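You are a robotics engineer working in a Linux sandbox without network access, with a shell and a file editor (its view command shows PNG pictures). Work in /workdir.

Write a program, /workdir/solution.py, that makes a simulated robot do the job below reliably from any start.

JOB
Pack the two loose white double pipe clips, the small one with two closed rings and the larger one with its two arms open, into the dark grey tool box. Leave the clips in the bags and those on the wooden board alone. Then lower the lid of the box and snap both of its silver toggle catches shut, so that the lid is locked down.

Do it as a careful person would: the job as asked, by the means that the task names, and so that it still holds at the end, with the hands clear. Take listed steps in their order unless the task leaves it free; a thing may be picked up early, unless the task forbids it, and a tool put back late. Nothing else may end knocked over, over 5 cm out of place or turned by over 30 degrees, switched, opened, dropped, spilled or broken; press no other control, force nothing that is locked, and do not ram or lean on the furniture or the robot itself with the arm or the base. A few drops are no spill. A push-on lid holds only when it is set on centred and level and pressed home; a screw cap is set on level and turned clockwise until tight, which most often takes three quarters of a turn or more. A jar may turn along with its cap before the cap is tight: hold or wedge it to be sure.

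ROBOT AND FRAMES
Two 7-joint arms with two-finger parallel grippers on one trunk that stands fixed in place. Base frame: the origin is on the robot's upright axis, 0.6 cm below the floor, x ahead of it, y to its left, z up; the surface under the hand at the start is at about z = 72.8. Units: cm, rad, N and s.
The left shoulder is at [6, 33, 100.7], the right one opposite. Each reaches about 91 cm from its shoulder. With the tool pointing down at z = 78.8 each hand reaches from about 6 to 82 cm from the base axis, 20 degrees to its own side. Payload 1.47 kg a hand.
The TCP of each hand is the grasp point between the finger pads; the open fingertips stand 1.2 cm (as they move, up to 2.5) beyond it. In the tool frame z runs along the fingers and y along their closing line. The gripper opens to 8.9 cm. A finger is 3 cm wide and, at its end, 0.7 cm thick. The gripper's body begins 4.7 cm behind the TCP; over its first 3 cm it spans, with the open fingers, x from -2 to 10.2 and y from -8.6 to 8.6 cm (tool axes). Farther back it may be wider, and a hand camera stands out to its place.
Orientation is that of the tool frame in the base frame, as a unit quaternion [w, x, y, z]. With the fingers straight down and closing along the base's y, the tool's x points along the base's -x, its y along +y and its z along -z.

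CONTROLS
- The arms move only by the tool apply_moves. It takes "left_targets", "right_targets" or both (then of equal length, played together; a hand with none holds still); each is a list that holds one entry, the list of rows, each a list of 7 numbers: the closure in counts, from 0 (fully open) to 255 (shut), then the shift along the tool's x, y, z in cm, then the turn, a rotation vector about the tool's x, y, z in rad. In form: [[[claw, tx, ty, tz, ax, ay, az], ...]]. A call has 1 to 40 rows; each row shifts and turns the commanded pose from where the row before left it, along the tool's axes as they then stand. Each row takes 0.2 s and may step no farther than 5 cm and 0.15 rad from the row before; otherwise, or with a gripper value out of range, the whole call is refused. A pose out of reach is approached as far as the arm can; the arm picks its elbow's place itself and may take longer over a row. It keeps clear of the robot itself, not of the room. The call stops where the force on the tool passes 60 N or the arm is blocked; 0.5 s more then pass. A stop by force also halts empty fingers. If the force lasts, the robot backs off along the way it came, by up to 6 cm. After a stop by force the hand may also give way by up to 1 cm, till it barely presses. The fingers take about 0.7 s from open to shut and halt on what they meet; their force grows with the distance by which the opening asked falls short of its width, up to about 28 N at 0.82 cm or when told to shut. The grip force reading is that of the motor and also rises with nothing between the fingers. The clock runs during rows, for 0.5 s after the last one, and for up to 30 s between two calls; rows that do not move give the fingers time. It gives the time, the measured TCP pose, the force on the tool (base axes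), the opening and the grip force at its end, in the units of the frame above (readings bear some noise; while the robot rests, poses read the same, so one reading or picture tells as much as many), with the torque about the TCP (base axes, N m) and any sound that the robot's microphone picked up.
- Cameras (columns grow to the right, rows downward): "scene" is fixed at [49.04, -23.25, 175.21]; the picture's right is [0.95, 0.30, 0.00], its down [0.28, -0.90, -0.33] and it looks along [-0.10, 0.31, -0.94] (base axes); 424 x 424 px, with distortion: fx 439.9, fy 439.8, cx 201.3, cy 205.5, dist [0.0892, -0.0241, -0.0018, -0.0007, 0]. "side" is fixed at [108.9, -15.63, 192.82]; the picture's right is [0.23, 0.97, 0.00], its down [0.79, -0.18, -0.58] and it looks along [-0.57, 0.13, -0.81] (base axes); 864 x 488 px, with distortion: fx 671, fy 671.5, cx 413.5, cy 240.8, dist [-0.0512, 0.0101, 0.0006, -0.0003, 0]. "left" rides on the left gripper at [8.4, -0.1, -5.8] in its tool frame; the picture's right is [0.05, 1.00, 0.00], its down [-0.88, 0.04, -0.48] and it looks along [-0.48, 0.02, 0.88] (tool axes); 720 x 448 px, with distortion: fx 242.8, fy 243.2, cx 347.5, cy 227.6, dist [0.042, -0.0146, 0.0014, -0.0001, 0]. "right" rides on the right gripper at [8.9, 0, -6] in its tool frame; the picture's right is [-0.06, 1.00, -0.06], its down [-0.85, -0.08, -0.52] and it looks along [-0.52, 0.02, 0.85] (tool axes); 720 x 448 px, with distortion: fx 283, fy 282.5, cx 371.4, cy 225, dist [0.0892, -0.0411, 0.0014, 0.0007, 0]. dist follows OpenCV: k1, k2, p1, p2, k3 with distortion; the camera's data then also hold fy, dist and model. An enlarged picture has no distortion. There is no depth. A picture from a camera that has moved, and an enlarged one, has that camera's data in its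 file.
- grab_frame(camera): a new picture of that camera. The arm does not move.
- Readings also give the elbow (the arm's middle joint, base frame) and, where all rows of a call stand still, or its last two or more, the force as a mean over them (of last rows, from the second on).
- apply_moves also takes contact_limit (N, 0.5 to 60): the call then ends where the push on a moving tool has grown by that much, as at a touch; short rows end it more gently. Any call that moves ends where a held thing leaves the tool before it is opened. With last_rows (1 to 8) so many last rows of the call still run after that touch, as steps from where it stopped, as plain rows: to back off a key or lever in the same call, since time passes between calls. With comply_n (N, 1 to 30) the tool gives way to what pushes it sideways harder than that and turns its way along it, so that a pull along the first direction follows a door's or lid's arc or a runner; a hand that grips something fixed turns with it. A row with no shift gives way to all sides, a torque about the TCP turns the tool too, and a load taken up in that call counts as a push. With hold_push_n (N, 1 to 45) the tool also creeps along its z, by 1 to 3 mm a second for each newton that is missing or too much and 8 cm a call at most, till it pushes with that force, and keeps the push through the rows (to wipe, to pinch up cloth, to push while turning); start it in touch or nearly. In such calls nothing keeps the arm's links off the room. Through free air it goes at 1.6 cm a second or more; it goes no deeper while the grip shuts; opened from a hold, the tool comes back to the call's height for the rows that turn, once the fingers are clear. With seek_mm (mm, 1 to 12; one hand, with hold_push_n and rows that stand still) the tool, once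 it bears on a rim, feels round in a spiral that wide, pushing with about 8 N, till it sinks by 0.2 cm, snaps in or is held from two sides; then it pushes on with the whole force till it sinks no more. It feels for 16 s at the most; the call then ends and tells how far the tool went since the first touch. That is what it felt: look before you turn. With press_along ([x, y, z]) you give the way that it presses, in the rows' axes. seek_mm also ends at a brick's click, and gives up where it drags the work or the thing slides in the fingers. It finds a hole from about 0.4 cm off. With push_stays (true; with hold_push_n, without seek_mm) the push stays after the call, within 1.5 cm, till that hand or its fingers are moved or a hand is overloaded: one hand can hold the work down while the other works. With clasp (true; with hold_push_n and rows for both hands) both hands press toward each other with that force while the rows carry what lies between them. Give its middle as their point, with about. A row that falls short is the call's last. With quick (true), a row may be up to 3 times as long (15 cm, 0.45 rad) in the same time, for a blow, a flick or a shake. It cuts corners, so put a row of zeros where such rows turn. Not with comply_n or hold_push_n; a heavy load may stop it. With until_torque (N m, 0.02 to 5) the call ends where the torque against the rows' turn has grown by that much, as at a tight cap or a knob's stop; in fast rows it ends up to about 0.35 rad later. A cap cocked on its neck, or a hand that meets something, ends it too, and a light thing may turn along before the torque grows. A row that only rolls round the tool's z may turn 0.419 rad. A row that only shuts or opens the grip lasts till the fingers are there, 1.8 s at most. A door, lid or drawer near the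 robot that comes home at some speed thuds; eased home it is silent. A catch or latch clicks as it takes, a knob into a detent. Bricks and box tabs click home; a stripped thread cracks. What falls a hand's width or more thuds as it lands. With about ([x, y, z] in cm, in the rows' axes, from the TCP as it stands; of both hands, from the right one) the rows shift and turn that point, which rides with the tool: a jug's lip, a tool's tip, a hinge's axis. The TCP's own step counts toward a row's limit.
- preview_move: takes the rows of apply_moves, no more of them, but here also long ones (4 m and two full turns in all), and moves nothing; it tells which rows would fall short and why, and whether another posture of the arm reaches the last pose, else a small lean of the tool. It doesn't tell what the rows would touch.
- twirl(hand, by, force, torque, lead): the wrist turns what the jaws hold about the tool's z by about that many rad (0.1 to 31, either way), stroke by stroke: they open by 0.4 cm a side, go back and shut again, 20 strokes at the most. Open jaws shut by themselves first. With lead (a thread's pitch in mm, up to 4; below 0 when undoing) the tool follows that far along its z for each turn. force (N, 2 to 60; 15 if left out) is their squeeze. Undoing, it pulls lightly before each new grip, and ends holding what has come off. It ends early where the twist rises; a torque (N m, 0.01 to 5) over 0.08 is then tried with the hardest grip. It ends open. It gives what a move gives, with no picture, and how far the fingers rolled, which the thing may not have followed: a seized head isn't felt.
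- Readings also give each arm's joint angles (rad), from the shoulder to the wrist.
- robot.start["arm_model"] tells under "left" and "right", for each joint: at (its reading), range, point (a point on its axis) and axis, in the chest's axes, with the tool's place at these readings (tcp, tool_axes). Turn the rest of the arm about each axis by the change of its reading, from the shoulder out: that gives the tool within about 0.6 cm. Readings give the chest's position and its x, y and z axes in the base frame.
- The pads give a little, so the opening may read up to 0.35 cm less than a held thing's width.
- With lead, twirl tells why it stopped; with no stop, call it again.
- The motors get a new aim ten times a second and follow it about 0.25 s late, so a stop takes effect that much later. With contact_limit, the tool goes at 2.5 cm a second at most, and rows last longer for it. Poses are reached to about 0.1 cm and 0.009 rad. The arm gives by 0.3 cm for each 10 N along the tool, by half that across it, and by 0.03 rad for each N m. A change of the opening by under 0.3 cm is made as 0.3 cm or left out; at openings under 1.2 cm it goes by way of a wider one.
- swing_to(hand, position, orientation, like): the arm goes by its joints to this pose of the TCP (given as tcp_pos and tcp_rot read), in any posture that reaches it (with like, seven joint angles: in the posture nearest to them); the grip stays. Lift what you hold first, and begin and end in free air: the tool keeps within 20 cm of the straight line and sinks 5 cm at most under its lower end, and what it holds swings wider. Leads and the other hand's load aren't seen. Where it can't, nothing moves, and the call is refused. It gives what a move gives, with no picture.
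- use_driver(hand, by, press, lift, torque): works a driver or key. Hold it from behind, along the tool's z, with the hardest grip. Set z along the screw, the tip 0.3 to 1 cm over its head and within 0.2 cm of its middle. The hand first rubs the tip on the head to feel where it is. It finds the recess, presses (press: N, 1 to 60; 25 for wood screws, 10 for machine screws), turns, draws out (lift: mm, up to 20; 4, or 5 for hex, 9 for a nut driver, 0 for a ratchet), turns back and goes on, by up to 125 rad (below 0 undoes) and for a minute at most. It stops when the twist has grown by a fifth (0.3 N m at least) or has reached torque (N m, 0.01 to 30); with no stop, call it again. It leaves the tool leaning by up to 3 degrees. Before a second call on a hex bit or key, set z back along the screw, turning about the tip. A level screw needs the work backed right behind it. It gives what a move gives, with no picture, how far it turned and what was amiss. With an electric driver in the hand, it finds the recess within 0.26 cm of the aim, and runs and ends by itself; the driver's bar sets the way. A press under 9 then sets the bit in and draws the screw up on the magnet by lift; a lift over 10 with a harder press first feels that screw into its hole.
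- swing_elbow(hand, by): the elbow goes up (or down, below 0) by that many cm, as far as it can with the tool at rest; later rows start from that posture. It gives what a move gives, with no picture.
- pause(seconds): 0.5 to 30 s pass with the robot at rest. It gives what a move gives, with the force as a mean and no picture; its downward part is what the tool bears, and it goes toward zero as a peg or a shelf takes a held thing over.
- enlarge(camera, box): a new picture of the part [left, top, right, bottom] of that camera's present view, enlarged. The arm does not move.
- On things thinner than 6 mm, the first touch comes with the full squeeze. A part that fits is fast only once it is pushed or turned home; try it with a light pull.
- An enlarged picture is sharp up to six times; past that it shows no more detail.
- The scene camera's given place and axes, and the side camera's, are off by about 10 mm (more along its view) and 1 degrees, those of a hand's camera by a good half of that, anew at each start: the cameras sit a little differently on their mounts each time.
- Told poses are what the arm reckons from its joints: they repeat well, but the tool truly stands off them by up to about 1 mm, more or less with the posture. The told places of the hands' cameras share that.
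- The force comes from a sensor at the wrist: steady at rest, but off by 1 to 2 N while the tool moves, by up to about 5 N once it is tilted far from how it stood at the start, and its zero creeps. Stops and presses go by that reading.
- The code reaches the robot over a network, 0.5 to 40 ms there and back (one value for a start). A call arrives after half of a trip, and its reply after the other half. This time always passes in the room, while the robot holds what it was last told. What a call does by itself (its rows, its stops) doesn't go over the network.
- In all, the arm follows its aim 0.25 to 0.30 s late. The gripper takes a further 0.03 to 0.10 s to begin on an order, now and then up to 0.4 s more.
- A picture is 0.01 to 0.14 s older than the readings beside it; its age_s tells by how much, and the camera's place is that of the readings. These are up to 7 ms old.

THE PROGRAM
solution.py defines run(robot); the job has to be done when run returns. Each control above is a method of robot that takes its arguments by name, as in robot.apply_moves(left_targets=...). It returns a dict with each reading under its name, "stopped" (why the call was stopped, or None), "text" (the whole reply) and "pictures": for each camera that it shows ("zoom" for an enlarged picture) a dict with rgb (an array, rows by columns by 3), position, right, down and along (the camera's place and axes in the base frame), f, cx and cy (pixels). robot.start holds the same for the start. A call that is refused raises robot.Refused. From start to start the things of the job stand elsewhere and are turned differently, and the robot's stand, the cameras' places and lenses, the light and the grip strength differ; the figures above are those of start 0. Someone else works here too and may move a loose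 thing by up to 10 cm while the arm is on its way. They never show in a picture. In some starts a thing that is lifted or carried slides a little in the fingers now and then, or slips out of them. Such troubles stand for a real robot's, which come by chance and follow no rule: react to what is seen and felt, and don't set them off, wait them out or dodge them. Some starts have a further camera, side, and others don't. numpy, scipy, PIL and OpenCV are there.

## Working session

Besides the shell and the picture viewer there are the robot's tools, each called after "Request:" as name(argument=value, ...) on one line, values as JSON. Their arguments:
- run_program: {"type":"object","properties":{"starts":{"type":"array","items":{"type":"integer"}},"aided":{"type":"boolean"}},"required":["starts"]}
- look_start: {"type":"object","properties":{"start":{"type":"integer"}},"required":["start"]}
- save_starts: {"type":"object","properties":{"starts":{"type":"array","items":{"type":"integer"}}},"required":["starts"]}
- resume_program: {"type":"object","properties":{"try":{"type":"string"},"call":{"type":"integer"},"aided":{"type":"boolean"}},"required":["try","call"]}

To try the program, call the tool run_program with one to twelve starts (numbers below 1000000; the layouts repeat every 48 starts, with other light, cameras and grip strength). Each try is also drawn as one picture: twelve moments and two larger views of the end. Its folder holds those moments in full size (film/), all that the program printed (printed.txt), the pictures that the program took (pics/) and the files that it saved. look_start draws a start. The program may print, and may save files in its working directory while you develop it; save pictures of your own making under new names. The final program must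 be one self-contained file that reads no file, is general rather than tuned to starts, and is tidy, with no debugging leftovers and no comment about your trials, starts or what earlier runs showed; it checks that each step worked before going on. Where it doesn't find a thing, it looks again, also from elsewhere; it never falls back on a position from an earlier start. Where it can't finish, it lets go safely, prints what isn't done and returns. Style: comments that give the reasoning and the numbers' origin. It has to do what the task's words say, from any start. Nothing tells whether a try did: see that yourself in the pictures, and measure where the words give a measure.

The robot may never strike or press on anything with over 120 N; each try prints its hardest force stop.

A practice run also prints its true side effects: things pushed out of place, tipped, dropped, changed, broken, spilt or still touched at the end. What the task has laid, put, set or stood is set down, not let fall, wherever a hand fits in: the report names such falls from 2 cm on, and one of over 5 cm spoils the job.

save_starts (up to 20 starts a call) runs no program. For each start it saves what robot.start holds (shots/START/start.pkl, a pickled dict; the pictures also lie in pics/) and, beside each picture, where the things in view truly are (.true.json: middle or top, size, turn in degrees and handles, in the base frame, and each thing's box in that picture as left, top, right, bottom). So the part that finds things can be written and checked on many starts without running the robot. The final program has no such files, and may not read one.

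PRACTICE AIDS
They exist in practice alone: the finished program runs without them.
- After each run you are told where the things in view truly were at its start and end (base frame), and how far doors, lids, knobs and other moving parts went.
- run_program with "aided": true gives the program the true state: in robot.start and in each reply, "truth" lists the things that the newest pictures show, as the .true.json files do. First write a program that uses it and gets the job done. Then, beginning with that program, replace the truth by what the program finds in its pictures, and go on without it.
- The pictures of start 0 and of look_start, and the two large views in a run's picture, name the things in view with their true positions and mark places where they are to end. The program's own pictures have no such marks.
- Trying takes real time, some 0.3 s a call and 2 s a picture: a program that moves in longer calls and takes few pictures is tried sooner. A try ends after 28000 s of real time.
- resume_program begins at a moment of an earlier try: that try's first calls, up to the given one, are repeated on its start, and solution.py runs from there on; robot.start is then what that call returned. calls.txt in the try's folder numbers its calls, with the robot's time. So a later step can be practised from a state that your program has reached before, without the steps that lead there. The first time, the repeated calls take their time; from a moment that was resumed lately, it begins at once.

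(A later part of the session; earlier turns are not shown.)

Request:
run_program(starts=[136871,138648,140425,142202,143979,145756,147533,149310,151087,152864,154641,156418])

```text
start 136871: the program ran to its end; ended at 241 s after 157 calls; force stops 0; side effects: none; picture: runs/040_start136871/film.png
truly, at the start (base frame, cm): small double pipe clip middle [44.2, -18.1, 79.8], turned 100.0 degrees; tool box top [49.6, 12.9, 79.5], turned -90.0 degrees; large double pipe clip middle [47.0, -34.0, 79.8], turned 164.0 degrees; tool box lid middle [68.9, 12.8, 103.3], turned to 105.0 degrees (shut 0.0, open 105.0); left tool box catch middle [34.9, 25.3, 89.7], turned to 80.0 degrees (shut 0.0, open 80.0); right tool box catch middle [34.8, 0.5, 89.7], turned to 80.0 degrees (shut 0.0, open 80.0)
truly, at the end (base frame, cm): small double pipe clip middle [46.6, -1.9, 80.2], turned -118.0 degrees; tool box top [49.5, 12.5, 79.5], turned -88.0 degrees; large double pipe clip middle [46.2, 9.8, 80.3], turned -29.0 degrees; tool box lid middle [49.0, 12.5, 97.1], turned to -0.0 degrees (shut 0.0, open 105.0); left tool box catch middle [36.7, 24.5, 92.7], turned to 0.0 degrees (shut 0.0, open 80.0); right tool box catch middle [37.4, -0.3, 92.7], turned to 0.0 degrees (shut 0.0, open 80.0)
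truly, parts that move: tool box lid turns from 0 (shut) to 105 (open) degrees: 105 at the start, -0 to 105 on the way, -0 at the end; left tool box catch turns from 0 (shut) to 80 (open) degrees: 80 at the start, 0 to 80 on the way, 0 at the end; right tool box catch turns from 0 (shut) to 80 (open) degrees: 80 at the start, 0 to 80 on the way, 0 at the end; small loose clip left lid turns from 0 (shut) to 150 (open) degrees: -0 at the start, -0 to -0 on the way, -0 at the end; small loose clip right lid turns from 0 (shut) to 150 (open) degrees: -0 at the start, -0 to -0 on the way, -0 at the end; small clip jaw turns from -5 (shut) to 20 (open) degrees: -5 at the start, -5 to -5 on the way, -5 at the end; small clip jaw turns from -5 (shut) to 20 (open) degrees: -5 at the start, -5 to -5 on the way, -5 at the end; large loose clip right lid turns from 0 (shut) to 150 (open) degrees: 70 at the start, 70 to 70 on the way, 70 at the end
Both clips are in the box, the lid is down and both catches have clicked shut.

start 138648: the program ran to its end; ended at 244 s after 144 calls; force stops 0; side effects: none; picture: runs/040_start138648/film.png
truly, at the start (base frame, cm): small double pipe clip middle [47.0, -33.7, 71.6], turned 29.0 degrees; tool box top [54.4, 12.1, 71.3], turned -92.0 degrees; large double pipe clip middle [51.7, -23.8, 71.6], turned -134.0 degrees; tool box lid middle [71.0, 11.5, 91.7], turned to 105.0 degrees (shut 0.0, open 105.0); left tool box catch middle [42.1, 23.4, 80.0], turned to 80.0 degrees (shut 0.0, open 80.0); right tool box catch middle [41.3, 1.9, 80.0], turned to 80.0 degrees (shut 0.0, open 80.0)
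truly, at the end (base frame, cm): small double pipe clip middle [54.6, 3.2, 72.0], turned 59.0 degrees; tool box top [54.5, 12.0, 71.3], turned -92.0 degrees; large double pipe clip middle [54.4, 14.8, 72.0], turned -91.0 degrees; tool box lid middle [54.1, 12.0, 86.3], turned to -0.0 degrees (shut 0.0, open 105.0); left tool box catch middle [44.1, 23.0, 82.6], turned to 0.0 degrees (shut 0.0, open 80.0); right tool box catch middle [43.5, 1.5, 82.6], turned to 0.0 degrees (shut 0.0, open 80.0)
truly, parts that move: tool box lid turns from 0 (shut) to 105 (open) degrees: 105 at the start, -0 to 105 on the way, -0 at the end; left tool box catch turns from 0 (shut) to 80 (open) degrees: 80 at the start, 0 to 80 on the way, 0 at the end; right tool box catch turns from 0 (shut) to 80 (open) degrees: 80 at the start, 0 to 80 on the way, 0 at the end; small loose clip left lid turns from 0 (shut) to 150 (open) degrees: -0 at the start, -0 to -0 on the way, -0 at the end; small loose clip right lid turns from 0 (shut) to 150 (open) degrees: -0 at the start, -0 to -0 on the way, -0 at the end; large loose clip right lid turns from 0 (shut) to 150 (open) degrees: 70 at the start, 70 to 70 on the way, 70 at the end; large clip jaw turns from -5 (shut) to 20 (open) degrees: -5 at the start, -5 to -5 on the way, -5 at the end; large push-fit coupler collet slides from 0 (shut) to 1 (open) mm: -0 at the start, -0 to -0 on the way, -0 at the end
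Both clips are in the box, the lid is down and both catches have clicked shut.

start 140425: the program ran to its end; ended at 285 s after 162 calls; force stops 0; side effects: none; picture: runs/040_start140425/film.png
truly, at the start (base frame, cm): small double pipe clip middle [63.7, -42.7, 72.9], turned -102.0 degrees; tool box top [53.2, 14.6, 72.6], turned -97.0 degrees; large double pipe clip middle [45.4, -33.1, 73.0], turned 28.0 degrees; tool box lid middle [69.9, 12.5, 93.2], turned to 105.0 degrees (shut 0.0, open 105.0); left tool box catch middle [41.6, 27.1, 81.2], turned to 80.0 degrees (shut 0.0, open 80.0); right tool box catch middle [38.9, 5.3, 81.2], turned to 80.0 degrees (shut 0.0, open 80.0)
truly, at the end (base frame, cm): small double pipe clip middle [53.7, 4.6, 73.3], turned 54.0 degrees; tool box top [54.4, 14.1, 72.6], turned -96.0 degrees; large double pipe clip middle [54.7, 16.7, 73.4], turned -96.0 degrees; tool box lid middle [53.9, 14.2, 87.5], turned to -0.0 degrees (shut 0.0, open 105.0); left tool box catch middle [44.6, 26.2, 83.8], turned to 0.0 degrees (shut 0.0, open 80.0); right tool box catch middle [42.3, 4.4, 83.8], turned to 0.0 degrees (shut 0.0, open 80.0)
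truly, parts that move: tool box lid turns from 0 (shut) to 105 (open) degrees: 105 at the start, -0 to 105 on the way, -0 at the end; left tool box catch turns from 0 (shut) to 80 (open) degrees: 80 at the start, 0 to 80 on the way, 0 at the end; right tool box catch turns from 0 (shut) to 80 (open) degrees: 80 at the start, 0 to 80 on the way, 0 at the end; small clip jaw turns from -5 (shut) to 20 (open) degrees: -5 at the start, -5 to -5 on the way, -5 at the end; small clip jaw turns from -5 (shut) to 20 (open) degrees: -5 at the start, -5 to -5 on the way, -5 at the end; small loose clip right lid turns from 0 (shut) to 150 (open) degrees: -0 at the start, -0 to -0 on the way, -0 at the end; small loose clip left lid turns from 0 (shut) to 150 (open) degrees: -0 at the start, -0 to -0 on the way, -0 at the end; large push-fit elbow collet slides from 0 (shut) to 1 (open) mm: -0 at the start, -0 to -0 on the way, -0 at the end
Both clips are in the box, the lid is down and both catches have clicked shut.

start 142202: the program ran to its end; ended at 234 s after 141 calls; force stops 0; side effects: none; picture: runs/040_start142202/film.png
truly, at the start (base frame, cm): small double pipe clip middle [48.7, -33.9, 72.2], turned 103.0 degrees; tool box top [50.9, -1.3, 72.0], turned -78.0 degrees; large double pipe clip middle [56.7, -26.4, 72.2], turned -7.0 degrees; tool box lid middle [67.7, 2.3, 93.5], turned to 105.0 degrees (shut 0.0, open 105.0); left tool box catch middle [35.6, 6.5, 81.5], turned to 80.0 degrees (shut 0.0, open 80.0); right tool box catch middle [40.3, -14.9, 81.5], turned to 80.0 degrees (shut 0.0, open 80.0)
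truly, at the end (base frame, cm): small double pipe clip middle [53.6, -10.7, 72.6], turned 74.0 degrees; tool box top [51.1, -1.4, 72.0], turned -77.0 degrees; large double pipe clip middle [50.7, 1.1, 72.6], turned -19.0 degrees; tool box lid middle [50.6, -1.5, 88.3], turned to -0.0 degrees (shut 0.0, open 105.0); left tool box catch middle [38.0, 7.0, 84.2], turned to 0.0 degrees (shut 0.0, open 80.0); right tool box catch middle [42.7, -14.4, 84.2], turned to 0.0 degrees (shut 0.0, open 80.0)
truly, parts that move: tool box lid turns from 0 (shut) to 105 (open) degrees: 105 at the start, -0 to 105 on the way, -0 at the end; left tool box catch turns from 0 (shut) to 80 (open) degrees: 80 at the start, -0 to 80 on the way, 0 at the end; right tool box catch turns from 0 (shut) to 80 (open) degrees: 80 at the start, -0 to 80 on the way, 0 at the end; small loose clip left lid turns from 0 (shut) to 150 (open) degrees: -0 at the start, -0 to -0 on the way, -0 at the end; small clip jaw turns from -5 (shut) to 20 (open) degrees: -5 at the start, -5 to -5 on the way, -5 at the end; small loose clip right lid turns from 0 (shut) to 150 (open) degrees: -0 at the start, -0 to -0 on the way, -0 at the end; small clip jaw turns from -5 (shut) to 20 (open) degrees: -5 at the start, -5 to -5 on the way, -5 at the end; large loose clip left lid turns from 0 (shut) to 150 (open) degrees: 97 at the start, 97 to 97 on the way, 97 at the end
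Both clips are in the box, the lid is down and both catches have clicked shut.

start 143979: the program ran to its end; ended at 288 s after 171 calls; force stops 0; side effects: none; picture: runs/040_start143979/film.png
truly, at the start (base frame, cm): small double pipe clip middle [49.0, -22.6, 78.7], turned 51.0 degrees; tool box top [53.4, 37.4, 78.4], turned -76.0 degrees; large double pipe clip middle [71.5, -25.9, 78.8], turned 80.0 degrees; tool box lid middle [70.6, 41.8, 100.1], turned to 105.0 degrees (shut 0.0, open 105.0); left tool box catch middle [37.4, 45.2, 87.5], turned to 80.0 degrees (shut 0.0, open 80.0); right tool box catch middle [43.1, 22.9, 87.5], turned to 80.0 degrees (shut 0.0, open 80.0)
truly, at the end (base frame, cm): small double pipe clip middle [59.1, 28.8, 79.1], turned 78.0 degrees; tool box top [53.3, 37.6, 78.4], turned -74.0 degrees; large double pipe clip middle [55.4, 30.7, 79.2], turned 80.0 degrees; tool box lid middle [52.8, 37.4, 94.2], turned to -0.0 degrees (shut 0.0, open 105.0); left tool box catch middle [39.0, 45.4, 90.2], turned to 0.0 degrees (shut 0.0, open 80.0); right tool box catch middle [45.5, 23.3, 90.2], turned to 0.0 degrees (shut 0.0, open 80.0); tool box middle [53.3, 37.6, 84.0], turned -74.0 degrees
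truly, parts that move: tool box lid turns from 0 (shut) to 105 (open) degrees: 105 at the start, -0 to 105 on the way, -0 at the end; left tool box catch turns from 0 (shut) to 80 (open) degrees: 80 at the start, 0 to 80 on the way, 0 at the end; right tool box catch turns from 0 (shut) to 80 (open) degrees: 80 at the start, 0 to 80 on the way, 0 at the end; small loose clip left lid turns from 0 (shut) to 150 (open) degrees: -0 at the start, -0 to -0 on the way, -0 at the end; small clip jaw turns from -5 (shut) to 20 (open) degrees: -5 at the start, -5 to -5 on the way, -5 at the end; small loose clip right lid turns from 0 (shut) to 150 (open) degrees: -0 at the start, -0 to -0 on the way, -0 at the end; large loose clip left lid turns from 0 (shut) to 150 (open) degrees: 97 at the start, 92 to 97 on the way, 92 at the end; large loose clip right lid turns from 0 (shut) to 150 (open) degrees: 70 at the start, 70 to 70 on the way, 70 at the end
Both clips are in the box, the lid is down and both catches have clicked shut.

start 145756: the program ran to its end; ended at 253 s after 144 calls; force stops 0; side effects: none; picture: runs/040_start145756/film.png
truly, at the start (base frame, cm): small double pipe clip middle [39.3, -36.3, 82.0], turned -89.0 degrees; tool box top [52.8, 13.5, 81.7], turned -88.0 degrees; large double pipe clip middle [40.7, -23.6, 82.0], turned 95.0 degrees; tool box lid middle [72.4, 14.0, 106.1], turned to 105.0 degrees (shut 0.0, open 105.0); left tool box catch middle [37.4, 25.6, 92.3], turned to 80.0 degrees (shut 0.0, open 80.0); right tool box catch middle [38.1, 0.5, 92.3], turned to 80.0 degrees (shut 0.0, open 80.0)
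truly, at the end (base frame, cm): small double pipe clip middle [50.4, 2.9, 82.4], turned 122.0 degrees; tool box top [52.8, 13.5, 81.7], turned -88.0 degrees; large double pipe clip middle [49.9, 13.6, 82.5], turned -28.0 degrees; tool box lid middle [52.3, 13.4, 100.0], turned to -0.0 degrees (shut 0.0, open 105.0); left tool box catch middle [39.9, 25.7, 95.4], turned to 0.0 degrees (shut 0.0, open 80.0); right tool box catch middle [40.6, 0.5, 95.4], turned to 0.0 degrees (shut 0.0, open 80.0)
truly, parts that move: tool box lid turns from 0 (shut) to 105 (open) degrees: 105 at the start, -0 to 105 on the way, -0 at the end; left tool box catch turns from 0 (shut) to 80 (open) degrees: 80 at the start, 0 to 80 on the way, 0 at the end; right tool box catch turns from 0 (shut) to 80 (open) degrees: 80 at the start, -0 to 80 on the way, 0 at the end; small clip jaw turns from -5 (shut) to 20 (open) degrees: -5 at the start, -5 to -5 on the way, -5 at the end; small loose clip left lid turns from 0 (shut) to 150 (open) degrees: -0 at the start, -0 to -0 on the way, -0 at the end; small clip jaw turns from -5 (shut) to 20 (open) degrees: -5 at the start, -5 to -5 on the way, -5 at the end; small loose clip right lid turns from 0 (shut) to 150 (open) degrees: -0 at the start, -0 to -0 on the way, -0 at the end; large loose clip left lid turns from 0 (shut) to 150 (open) degrees: 97 at the start, 97 to 97 on the way, 97 at the end
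Both clips are in the box, the lid is down and both catches have clicked shut.

start 147533: the program ran to its end; ended at 251 s after 151 calls; force stops 0; side effects: none; picture: runs/040_start147533/film.png
truly, at the start (base frame, cm): small double pipe clip middle [54.3, -12.5, 82.1], turned 23.0 degrees; tool box top [52.8, 21.3, 81.8], turned -83.0 degrees; large double pipe clip middle [44.3, -30.4, 82.2], turned 30.0 degrees; tool box lid middle [72.2, 23.6, 106.2], turned to 105.0 degrees (shut 0.0, open 105.0); left tool box catch middle [36.5, 31.8, 92.5], turned to 80.0 degrees (shut 0.0, open 80.0); right tool box catch middle [39.4, 7.2, 92.5], turned to 80.0 degrees (shut 0.0, open 80.0)
truly, at the end (base frame, cm): small double pipe clip middle [51.5, 10.0, 82.6], turned 128.0 degrees; tool box top [52.7, 21.0, 81.8], turned -83.0 degrees; large double pipe clip middle [50.0, 20.7, 82.6], turned 36.0 degrees; tool box lid middle [52.2, 20.9, 100.3], turned to -0.0 degrees (shut 0.0, open 105.0); left tool box catch middle [38.8, 31.8, 95.7], turned to 0.0 degrees (shut 0.0, open 80.0); right tool box catch middle [41.9, 7.1, 95.7], turned to 0.0 degrees (shut 0.0, open 80.0)
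truly, parts that move: tool box lid turns from 0 (shut) to 105 (open) degrees: 105 at the start, -0 to 105 on the way, -0 at the end; left tool box catch turns from 0 (shut) to 80 (open) degrees: 80 at the start, 0 to 80 on the way, 0 at the end; right tool box catch turns from 0 (shut) to 80 (open) degrees: 80 at the start, -0 to 80 on the way, 0 at the end; small loose clip left lid turns from 0 (shut) to 150 (open) degrees: -0 at the start, -0 to -0 on the way, -0 at the end; small loose clip right lid turns from 0 (shut) to 150 (open) degrees: -0 at the start, -0 to -0 on the way, -0 at the end; large loose clip right lid turns from 0 (shut) to 150 (open) degrees: 70 at the start, 70 to 70 on the way, 70 at the end; large clip jaw turns from -5 (shut) to 20 (open) degrees: -5 at the start, -5 to -5 on the way, -5 at the end; large clip jaw turns from -5 (shut) to 20 (open) degrees: -5 at the start, -5 to -5 on the way, -5 at the end
Both clips are in the box, the lid is down and both catches have clicked shut.

start 149310: the program ran to its end; ended at 282 s after 170 calls; force stops 0; side effects: none; picture: runs/040_start149310/film.png
truly, at the start (base frame, cm): small double pipe clip middle [61.9, -27.8, 82.5], turned -51.0 degrees; tool box top [59.5, 8.5, 82.2], turned -90.0 degrees; large double pipe clip middle [44.7, -24.8, 82.5], turned -56.0 degrees; tool box lid middle [79.7, 8.6, 107.3], turned to 105.0 degrees (shut 0.0, open 105.0); left tool box catch middle [43.9, 21.3, 93.1], turned to 80.0 degrees (shut 0.0, open 80.0); right tool box catch middle [44.1, -4.6, 93.1], turned to 80.0 degrees (shut 0.0, open 80.0)
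truly, at the end (base frame, cm): small double pipe clip middle [57.1, -2.3, 83.0], turned 121.0 degrees; tool box top [59.5, 9.0, 82.2], turned -89.0 degrees; large double pipe clip middle [56.4, 9.1, 83.0], turned -29.0 degrees; tool box lid middle [58.9, 9.0, 101.0], turned to -0.0 degrees (shut 0.0, open 105.0); left tool box catch middle [46.3, 21.8, 96.3], turned to 0.0 degrees (shut 0.0, open 80.0); right tool box catch middle [46.7, -4.1, 96.3], turned to 0.0 degrees (shut 0.0, open 80.0)
truly, parts that move: tool box lid turns from 0 (shut) to 105 (open) degrees: 105 at the start, -0 to 105 on the way, -0 at the end; left tool box catch turns from 0 (shut) to 80 (open) degrees: 80 at the start, 0 to 80 on the way, 0 at the end; right tool box catch turns from 0 (shut) to 80 (open) degrees: 80 at the start, -0 to 80 on the way, 0 at the end; small loose clip left lid turns from 0 (shut) to 150 (open) degrees: -0 at the start, -0 to -0 on the way, -0 at the end; small loose clip right lid turns from 0 (shut) to 150 (open) degrees: -0 at the start, -0 to -0 on the way, -0 at the end; small clip jaw turns from -5 (shut) to 20 (open) degrees: -5 at the start, -5 to -5 on the way, -5 at the end; large loose clip right lid turns from 0 (shut) to 150 (open) degrees: 70 at the start, 70 to 70 on the way, 70 at the end; large clip jaw turns from -5 (shut) to 20 (open) degrees: -5 at the start, -5 to -5 on the way, -5 at the end
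Setback: the lid has not come down.
Both clips are in the box, the lid is down and both catches have clicked shut.

start 151087: the program ran to its end; ended at 241 s after 144 calls; force stops 0; side effects: none; picture: runs/040_start151087/film.png
truly, at the start (base frame, cm): small double pipe clip middle [49.1, -39.7, 70.9], turned -164.0 degrees; tool box top [60.8, 2.4, 70.6], turned -95.0 degrees; large double pipe clip middle [56.2, -34.2, 71.0], turned 153.0 degrees; tool box lid middle [76.4, 1.1, 90.3], turned to 105.0 degrees (shut 0.0, open 105.0); left tool box catch middle [49.7, 13.4, 79.4], turned to 80.0 degrees (shut 0.0, open 80.0); right tool box catch middle [48.0, -6.4, 79.4], turned to 80.0 degrees (shut 0.0, open 80.0)
truly, at the end (base frame, cm): small double pipe clip middle [60.6, -5.8, 71.3], turned 87.0 degrees; tool box top [61.0, 2.3, 70.6], turned -94.0 degrees; large double pipe clip middle [61.4, 4.2, 71.3], turned 116.0 degrees; tool box lid middle [60.6, 2.3, 85.6], turned to -0.0 degrees (shut 0.0, open 105.0); left tool box catch middle [51.8, 13.0, 81.9], turned to 0.0 degrees (shut 0.0, open 80.0); right tool box catch middle [50.4, -6.9, 81.9], turned to 0.0 degrees (shut 0.0, open 80.0)
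truly, parts that move: tool box lid turns from 0 (shut) to 105 (open) degrees: 105 at the start, -0 to 105 on the way, -0 at the end; left tool box catch turns from 0 (shut) to 80 (open) degrees: 80 at the start, 0 to 80 on the way, 0 at the end; right tool box catch turns from 0 (shut) to 80 (open) degrees: 80 at the start, 0 to 80 on the way, 0 at the end; small loose clip right lid turns from 0 (shut) to 150 (open) degrees: -0 at the start, -0 to -0 on the way, -0 at the end; large loose clip right lid turns from 0 (shut) to 150 (open) degrees: 70 at the start, 70 to 70 on the way, 70 at the end; small loose clip left lid turns from 0 (shut) to 150 (open) degrees: -0 at the start, -0 to -0 on the way, -0 at the end; large clip jaw turns from -5 (shut) to 20 (open) degrees: -5 at the start, -5 to -4.9 on the way, -5 at the end; large loose clip left lid turns from 0 (shut) to 150 (open) degrees: 97 at the start, 97 to 97 on the way, 97 at the end
Both clips are in the box, the lid is down and both catches have clicked shut.

start 152864: the program ran to its end; ended at 263 s after 160 calls; force stops 0; side effects: none; picture: runs/040_start152864/film.png
truly, at the start (base frame, cm): small double pipe clip middle [47.0, -26.9, 73.6], turned -142.0 degrees; tool box top [61.6, 10.1, 73.3], turned -84.0 degrees; large double pipe clip middle [58.1, -20.9, 73.6], turned -30.0 degrees; tool box lid middle [77.6, 11.9, 94.2], turned to 105.0 degrees (shut 0.0, open 105.0); left tool box catch middle [48.2, 18.7, 83.1], turned to 80.0 degrees (shut 0.0, open 80.0); right tool box catch middle [50.4, -1.2, 83.1], turned to 80.0 degrees (shut 0.0, open 80.0)
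truly, at the end (base frame, cm): small double pipe clip middle [63.2, 3.9, 74.0], turned 96.0 degrees; tool box top [62.2, 10.0, 73.3], turned -84.0 degrees; large double pipe clip middle [63.4, 14.5, 74.1], turned 127.0 degrees; tool box lid middle [61.8, 9.9, 90.1], turned to -0.0 degrees (shut 0.0, open 105.0); left tool box catch middle [51.2, 18.9, 85.9], turned to 0.0 degrees (shut 0.0, open 80.0); right tool box catch middle [53.2, -1.0, 85.9], turned to 0.0 degrees (shut 0.0, open 80.0)
truly, parts that move: tool box lid turns from 0 (shut) to 105 (open) degrees: 105 at the start, -0 to 105 on the way, -0 at the end; left tool box catch turns from 0 (shut) to 80 (open) degrees: 80 at the start, 0 to 80 on the way, 0 at the end; right tool box catch turns from 0 (shut) to 80 (open) degrees: 80 at the start, 0 to 80 on the way, 0 at the end; small loose clip right lid turns from 0 (shut) to 150 (open) degrees: -0 at the start, -0 to -0 on the way, -0 at the end; small loose clip left lid turns from 0 (shut) to 150 (open) degrees: -0 at the start, -0 to -0 on the way, -0 at the end; large loose clip left lid turns from 0 (shut) to 150 (open) degrees: 97 at the start, 96.4 to 97 on the way, 96.5 at the end; large clip jaw turns from -5 (shut) to 20 (open) degrees: -5 at the start, -5 to -5 on the way, -5 at the end; large clip jaw turns from -5 (shut) to 20 (open) degrees: -5 at the start, -5 to -5 on the way, -5 at the end
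Both clips are in the box, the lid is down and both catches have clicked shut.

start 154641: the program ran to its end; ended at 250 s after 158 calls; force stops 0; side effects: none; picture: runs/040_start154641/film.png
truly, at the start (base frame, cm): small double pipe clip middle [56.3, -14.3, 72.6], turned -113.0 degrees; tool box top [55.5, 13.9, 72.3], turned -84.0 degrees; large double pipe clip middle [49.6, -18.9, 72.6], turned 115.0 degrees; tool box lid middle [72.6, 15.7, 94.0], turned to 105.0 degrees (shut 0.0, open 105.0); left tool box catch middle [41.3, 23.2, 82.0], turned to 80.0 degrees (shut 0.0, open 80.0); right tool box catch middle [43.6, 1.7, 82.0], turned to 80.0 degrees (shut 0.0, open 80.0)
truly, at the end (base frame, cm): small double pipe clip middle [57.5, 4.4, 73.0], turned 69.0 degrees; tool box top [55.6, 13.7, 72.3], turned -80.0 degrees; large double pipe clip middle [55.4, 16.3, 73.0], turned -81.0 degrees; tool box lid middle [55.1, 13.7, 89.0], turned to -0.0 degrees (shut 0.0, open 105.0); left tool box catch middle [43.1, 22.6, 84.8], turned to 0.0 degrees (shut 0.0, open 80.0); right tool box catch middle [46.6, 1.2, 84.8], turned to 0.0 degrees (shut 0.0, open 80.0)
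truly, parts that move: tool box lid turns from 0 (shut) to 105 (open) degrees: 105 at the start, -0 to 105 on the way, -0 at the end; left tool box catch turns from 0 (shut) to 80 (open) degrees: 80 at the start, 0 to 80 on the way, 0 at the end; right tool box catch turns from 0 (shut) to 80 (open) degrees: 80 at the start, 0 to 80 on the way, 0 at the end; large clip jaw turns from -5 (shut) to 20 (open) degrees: -5 at the start, -5 to -5 on the way, -5 at the end; large clip jaw turns from -5 (shut) to 20 (open) degrees: -5 at the start, -5 to -5 on the way, -5 at the end; large loose clip right lid turns from 0 (shut) to 150 (open) degrees: 70 at the start, 70 to 70 on the way, 70 at the end; small clip jaw turns from -5 (shut) to 20 (open) degrees: -5 at the start, -5 to -5 on the way, -5 at the end; small loose clip right lid turns from 0 (shut) to 150 (open) degrees: -0 at the start, -0 to -0 on the way, -0 at the end
Both clips are in the box, the lid is down and both catches have clicked shut.

start 156418: the program ran to its end; ended at 227 s after 133 calls; force stops 0; side effects: none; picture: runs/040_start156418/film.png
truly, at the start (base frame, cm): small double pipe clip middle [51.2, -35.9, 74.0], turned 170.0 degrees; tool box top [50.3, 2.0, 73.7], turned 86.0 degrees; large double pipe clip middle [49.4, -22.3, 74.1], turned 67.0 degrees; tool box lid middle [33.7, 3.2, 94.3], turned to 105.0 degrees (shut 0.0, open 105.0); left tool box catch middle [62.3, -9.7, 82.5], turned to 80.0 degrees (shut 0.0, open 80.0); right tool box catch middle [63.9, 11.7, 82.5], turned to 80.0 degrees (shut 0.0, open 80.0)
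truly, at the end (base frame, cm): small double pipe clip middle [47.2, -6.8, 74.4], turned -61.0 degrees; tool box top [50.1, 2.0, 73.7], turned 87.0 degrees; large double pipe clip middle [48.0, 4.9, 74.4], turned 116.0 degrees; tool box lid middle [50.6, 2.0, 88.9], turned to -0.0 degrees (shut 0.0, open 105.0); left tool box catch middle [60.2, -9.3, 85.1], turned to 0.0 degrees (shut 0.0, open 80.0); right tool box catch middle [61.5, 12.1, 85.1], turned to 0.0 degrees (shut 0.0, open 80.0)
truly, parts that move: tool box lid turns from 0 (shut) to 105 (open) degrees: 105 at the start, -0 to 105 on the way, -0 at the end; left tool box catch turns from 0 (shut) to 80 (open) degrees: 80 at the start, -0 to 80 on the way, 0 at the end; right tool box catch turns from 0 (shut) to 80 (open) degrees: 80 at the start, -0 to 80 on the way, 0 at the end; small loose clip right lid turns from 0 (shut) to 150 (open) degrees: -0 at the start, -0 to -0 on the way, -0 at the end; small loose clip left lid turns from 0 (shut) to 150 (open) degrees: -0 at the start, -0 to -0 on the way, -0 at the end; large loose clip left lid turns from 0 (shut) to 150 (open) degrees: 97 at the start, 97 to 97 on the way, 97 at the end; large clip jaw turns from -5 (shut) to 20 (open) degrees: -5 at the start, -5 to -5 on the way, -5 at the end; large loose clip right lid turns from 0 (shut) to 150 (open) degrees: 70 at the start, 70 to 70 on the way, 70 at the end
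Both clips are in the box, the lid is down and both catches have clicked shut.
```

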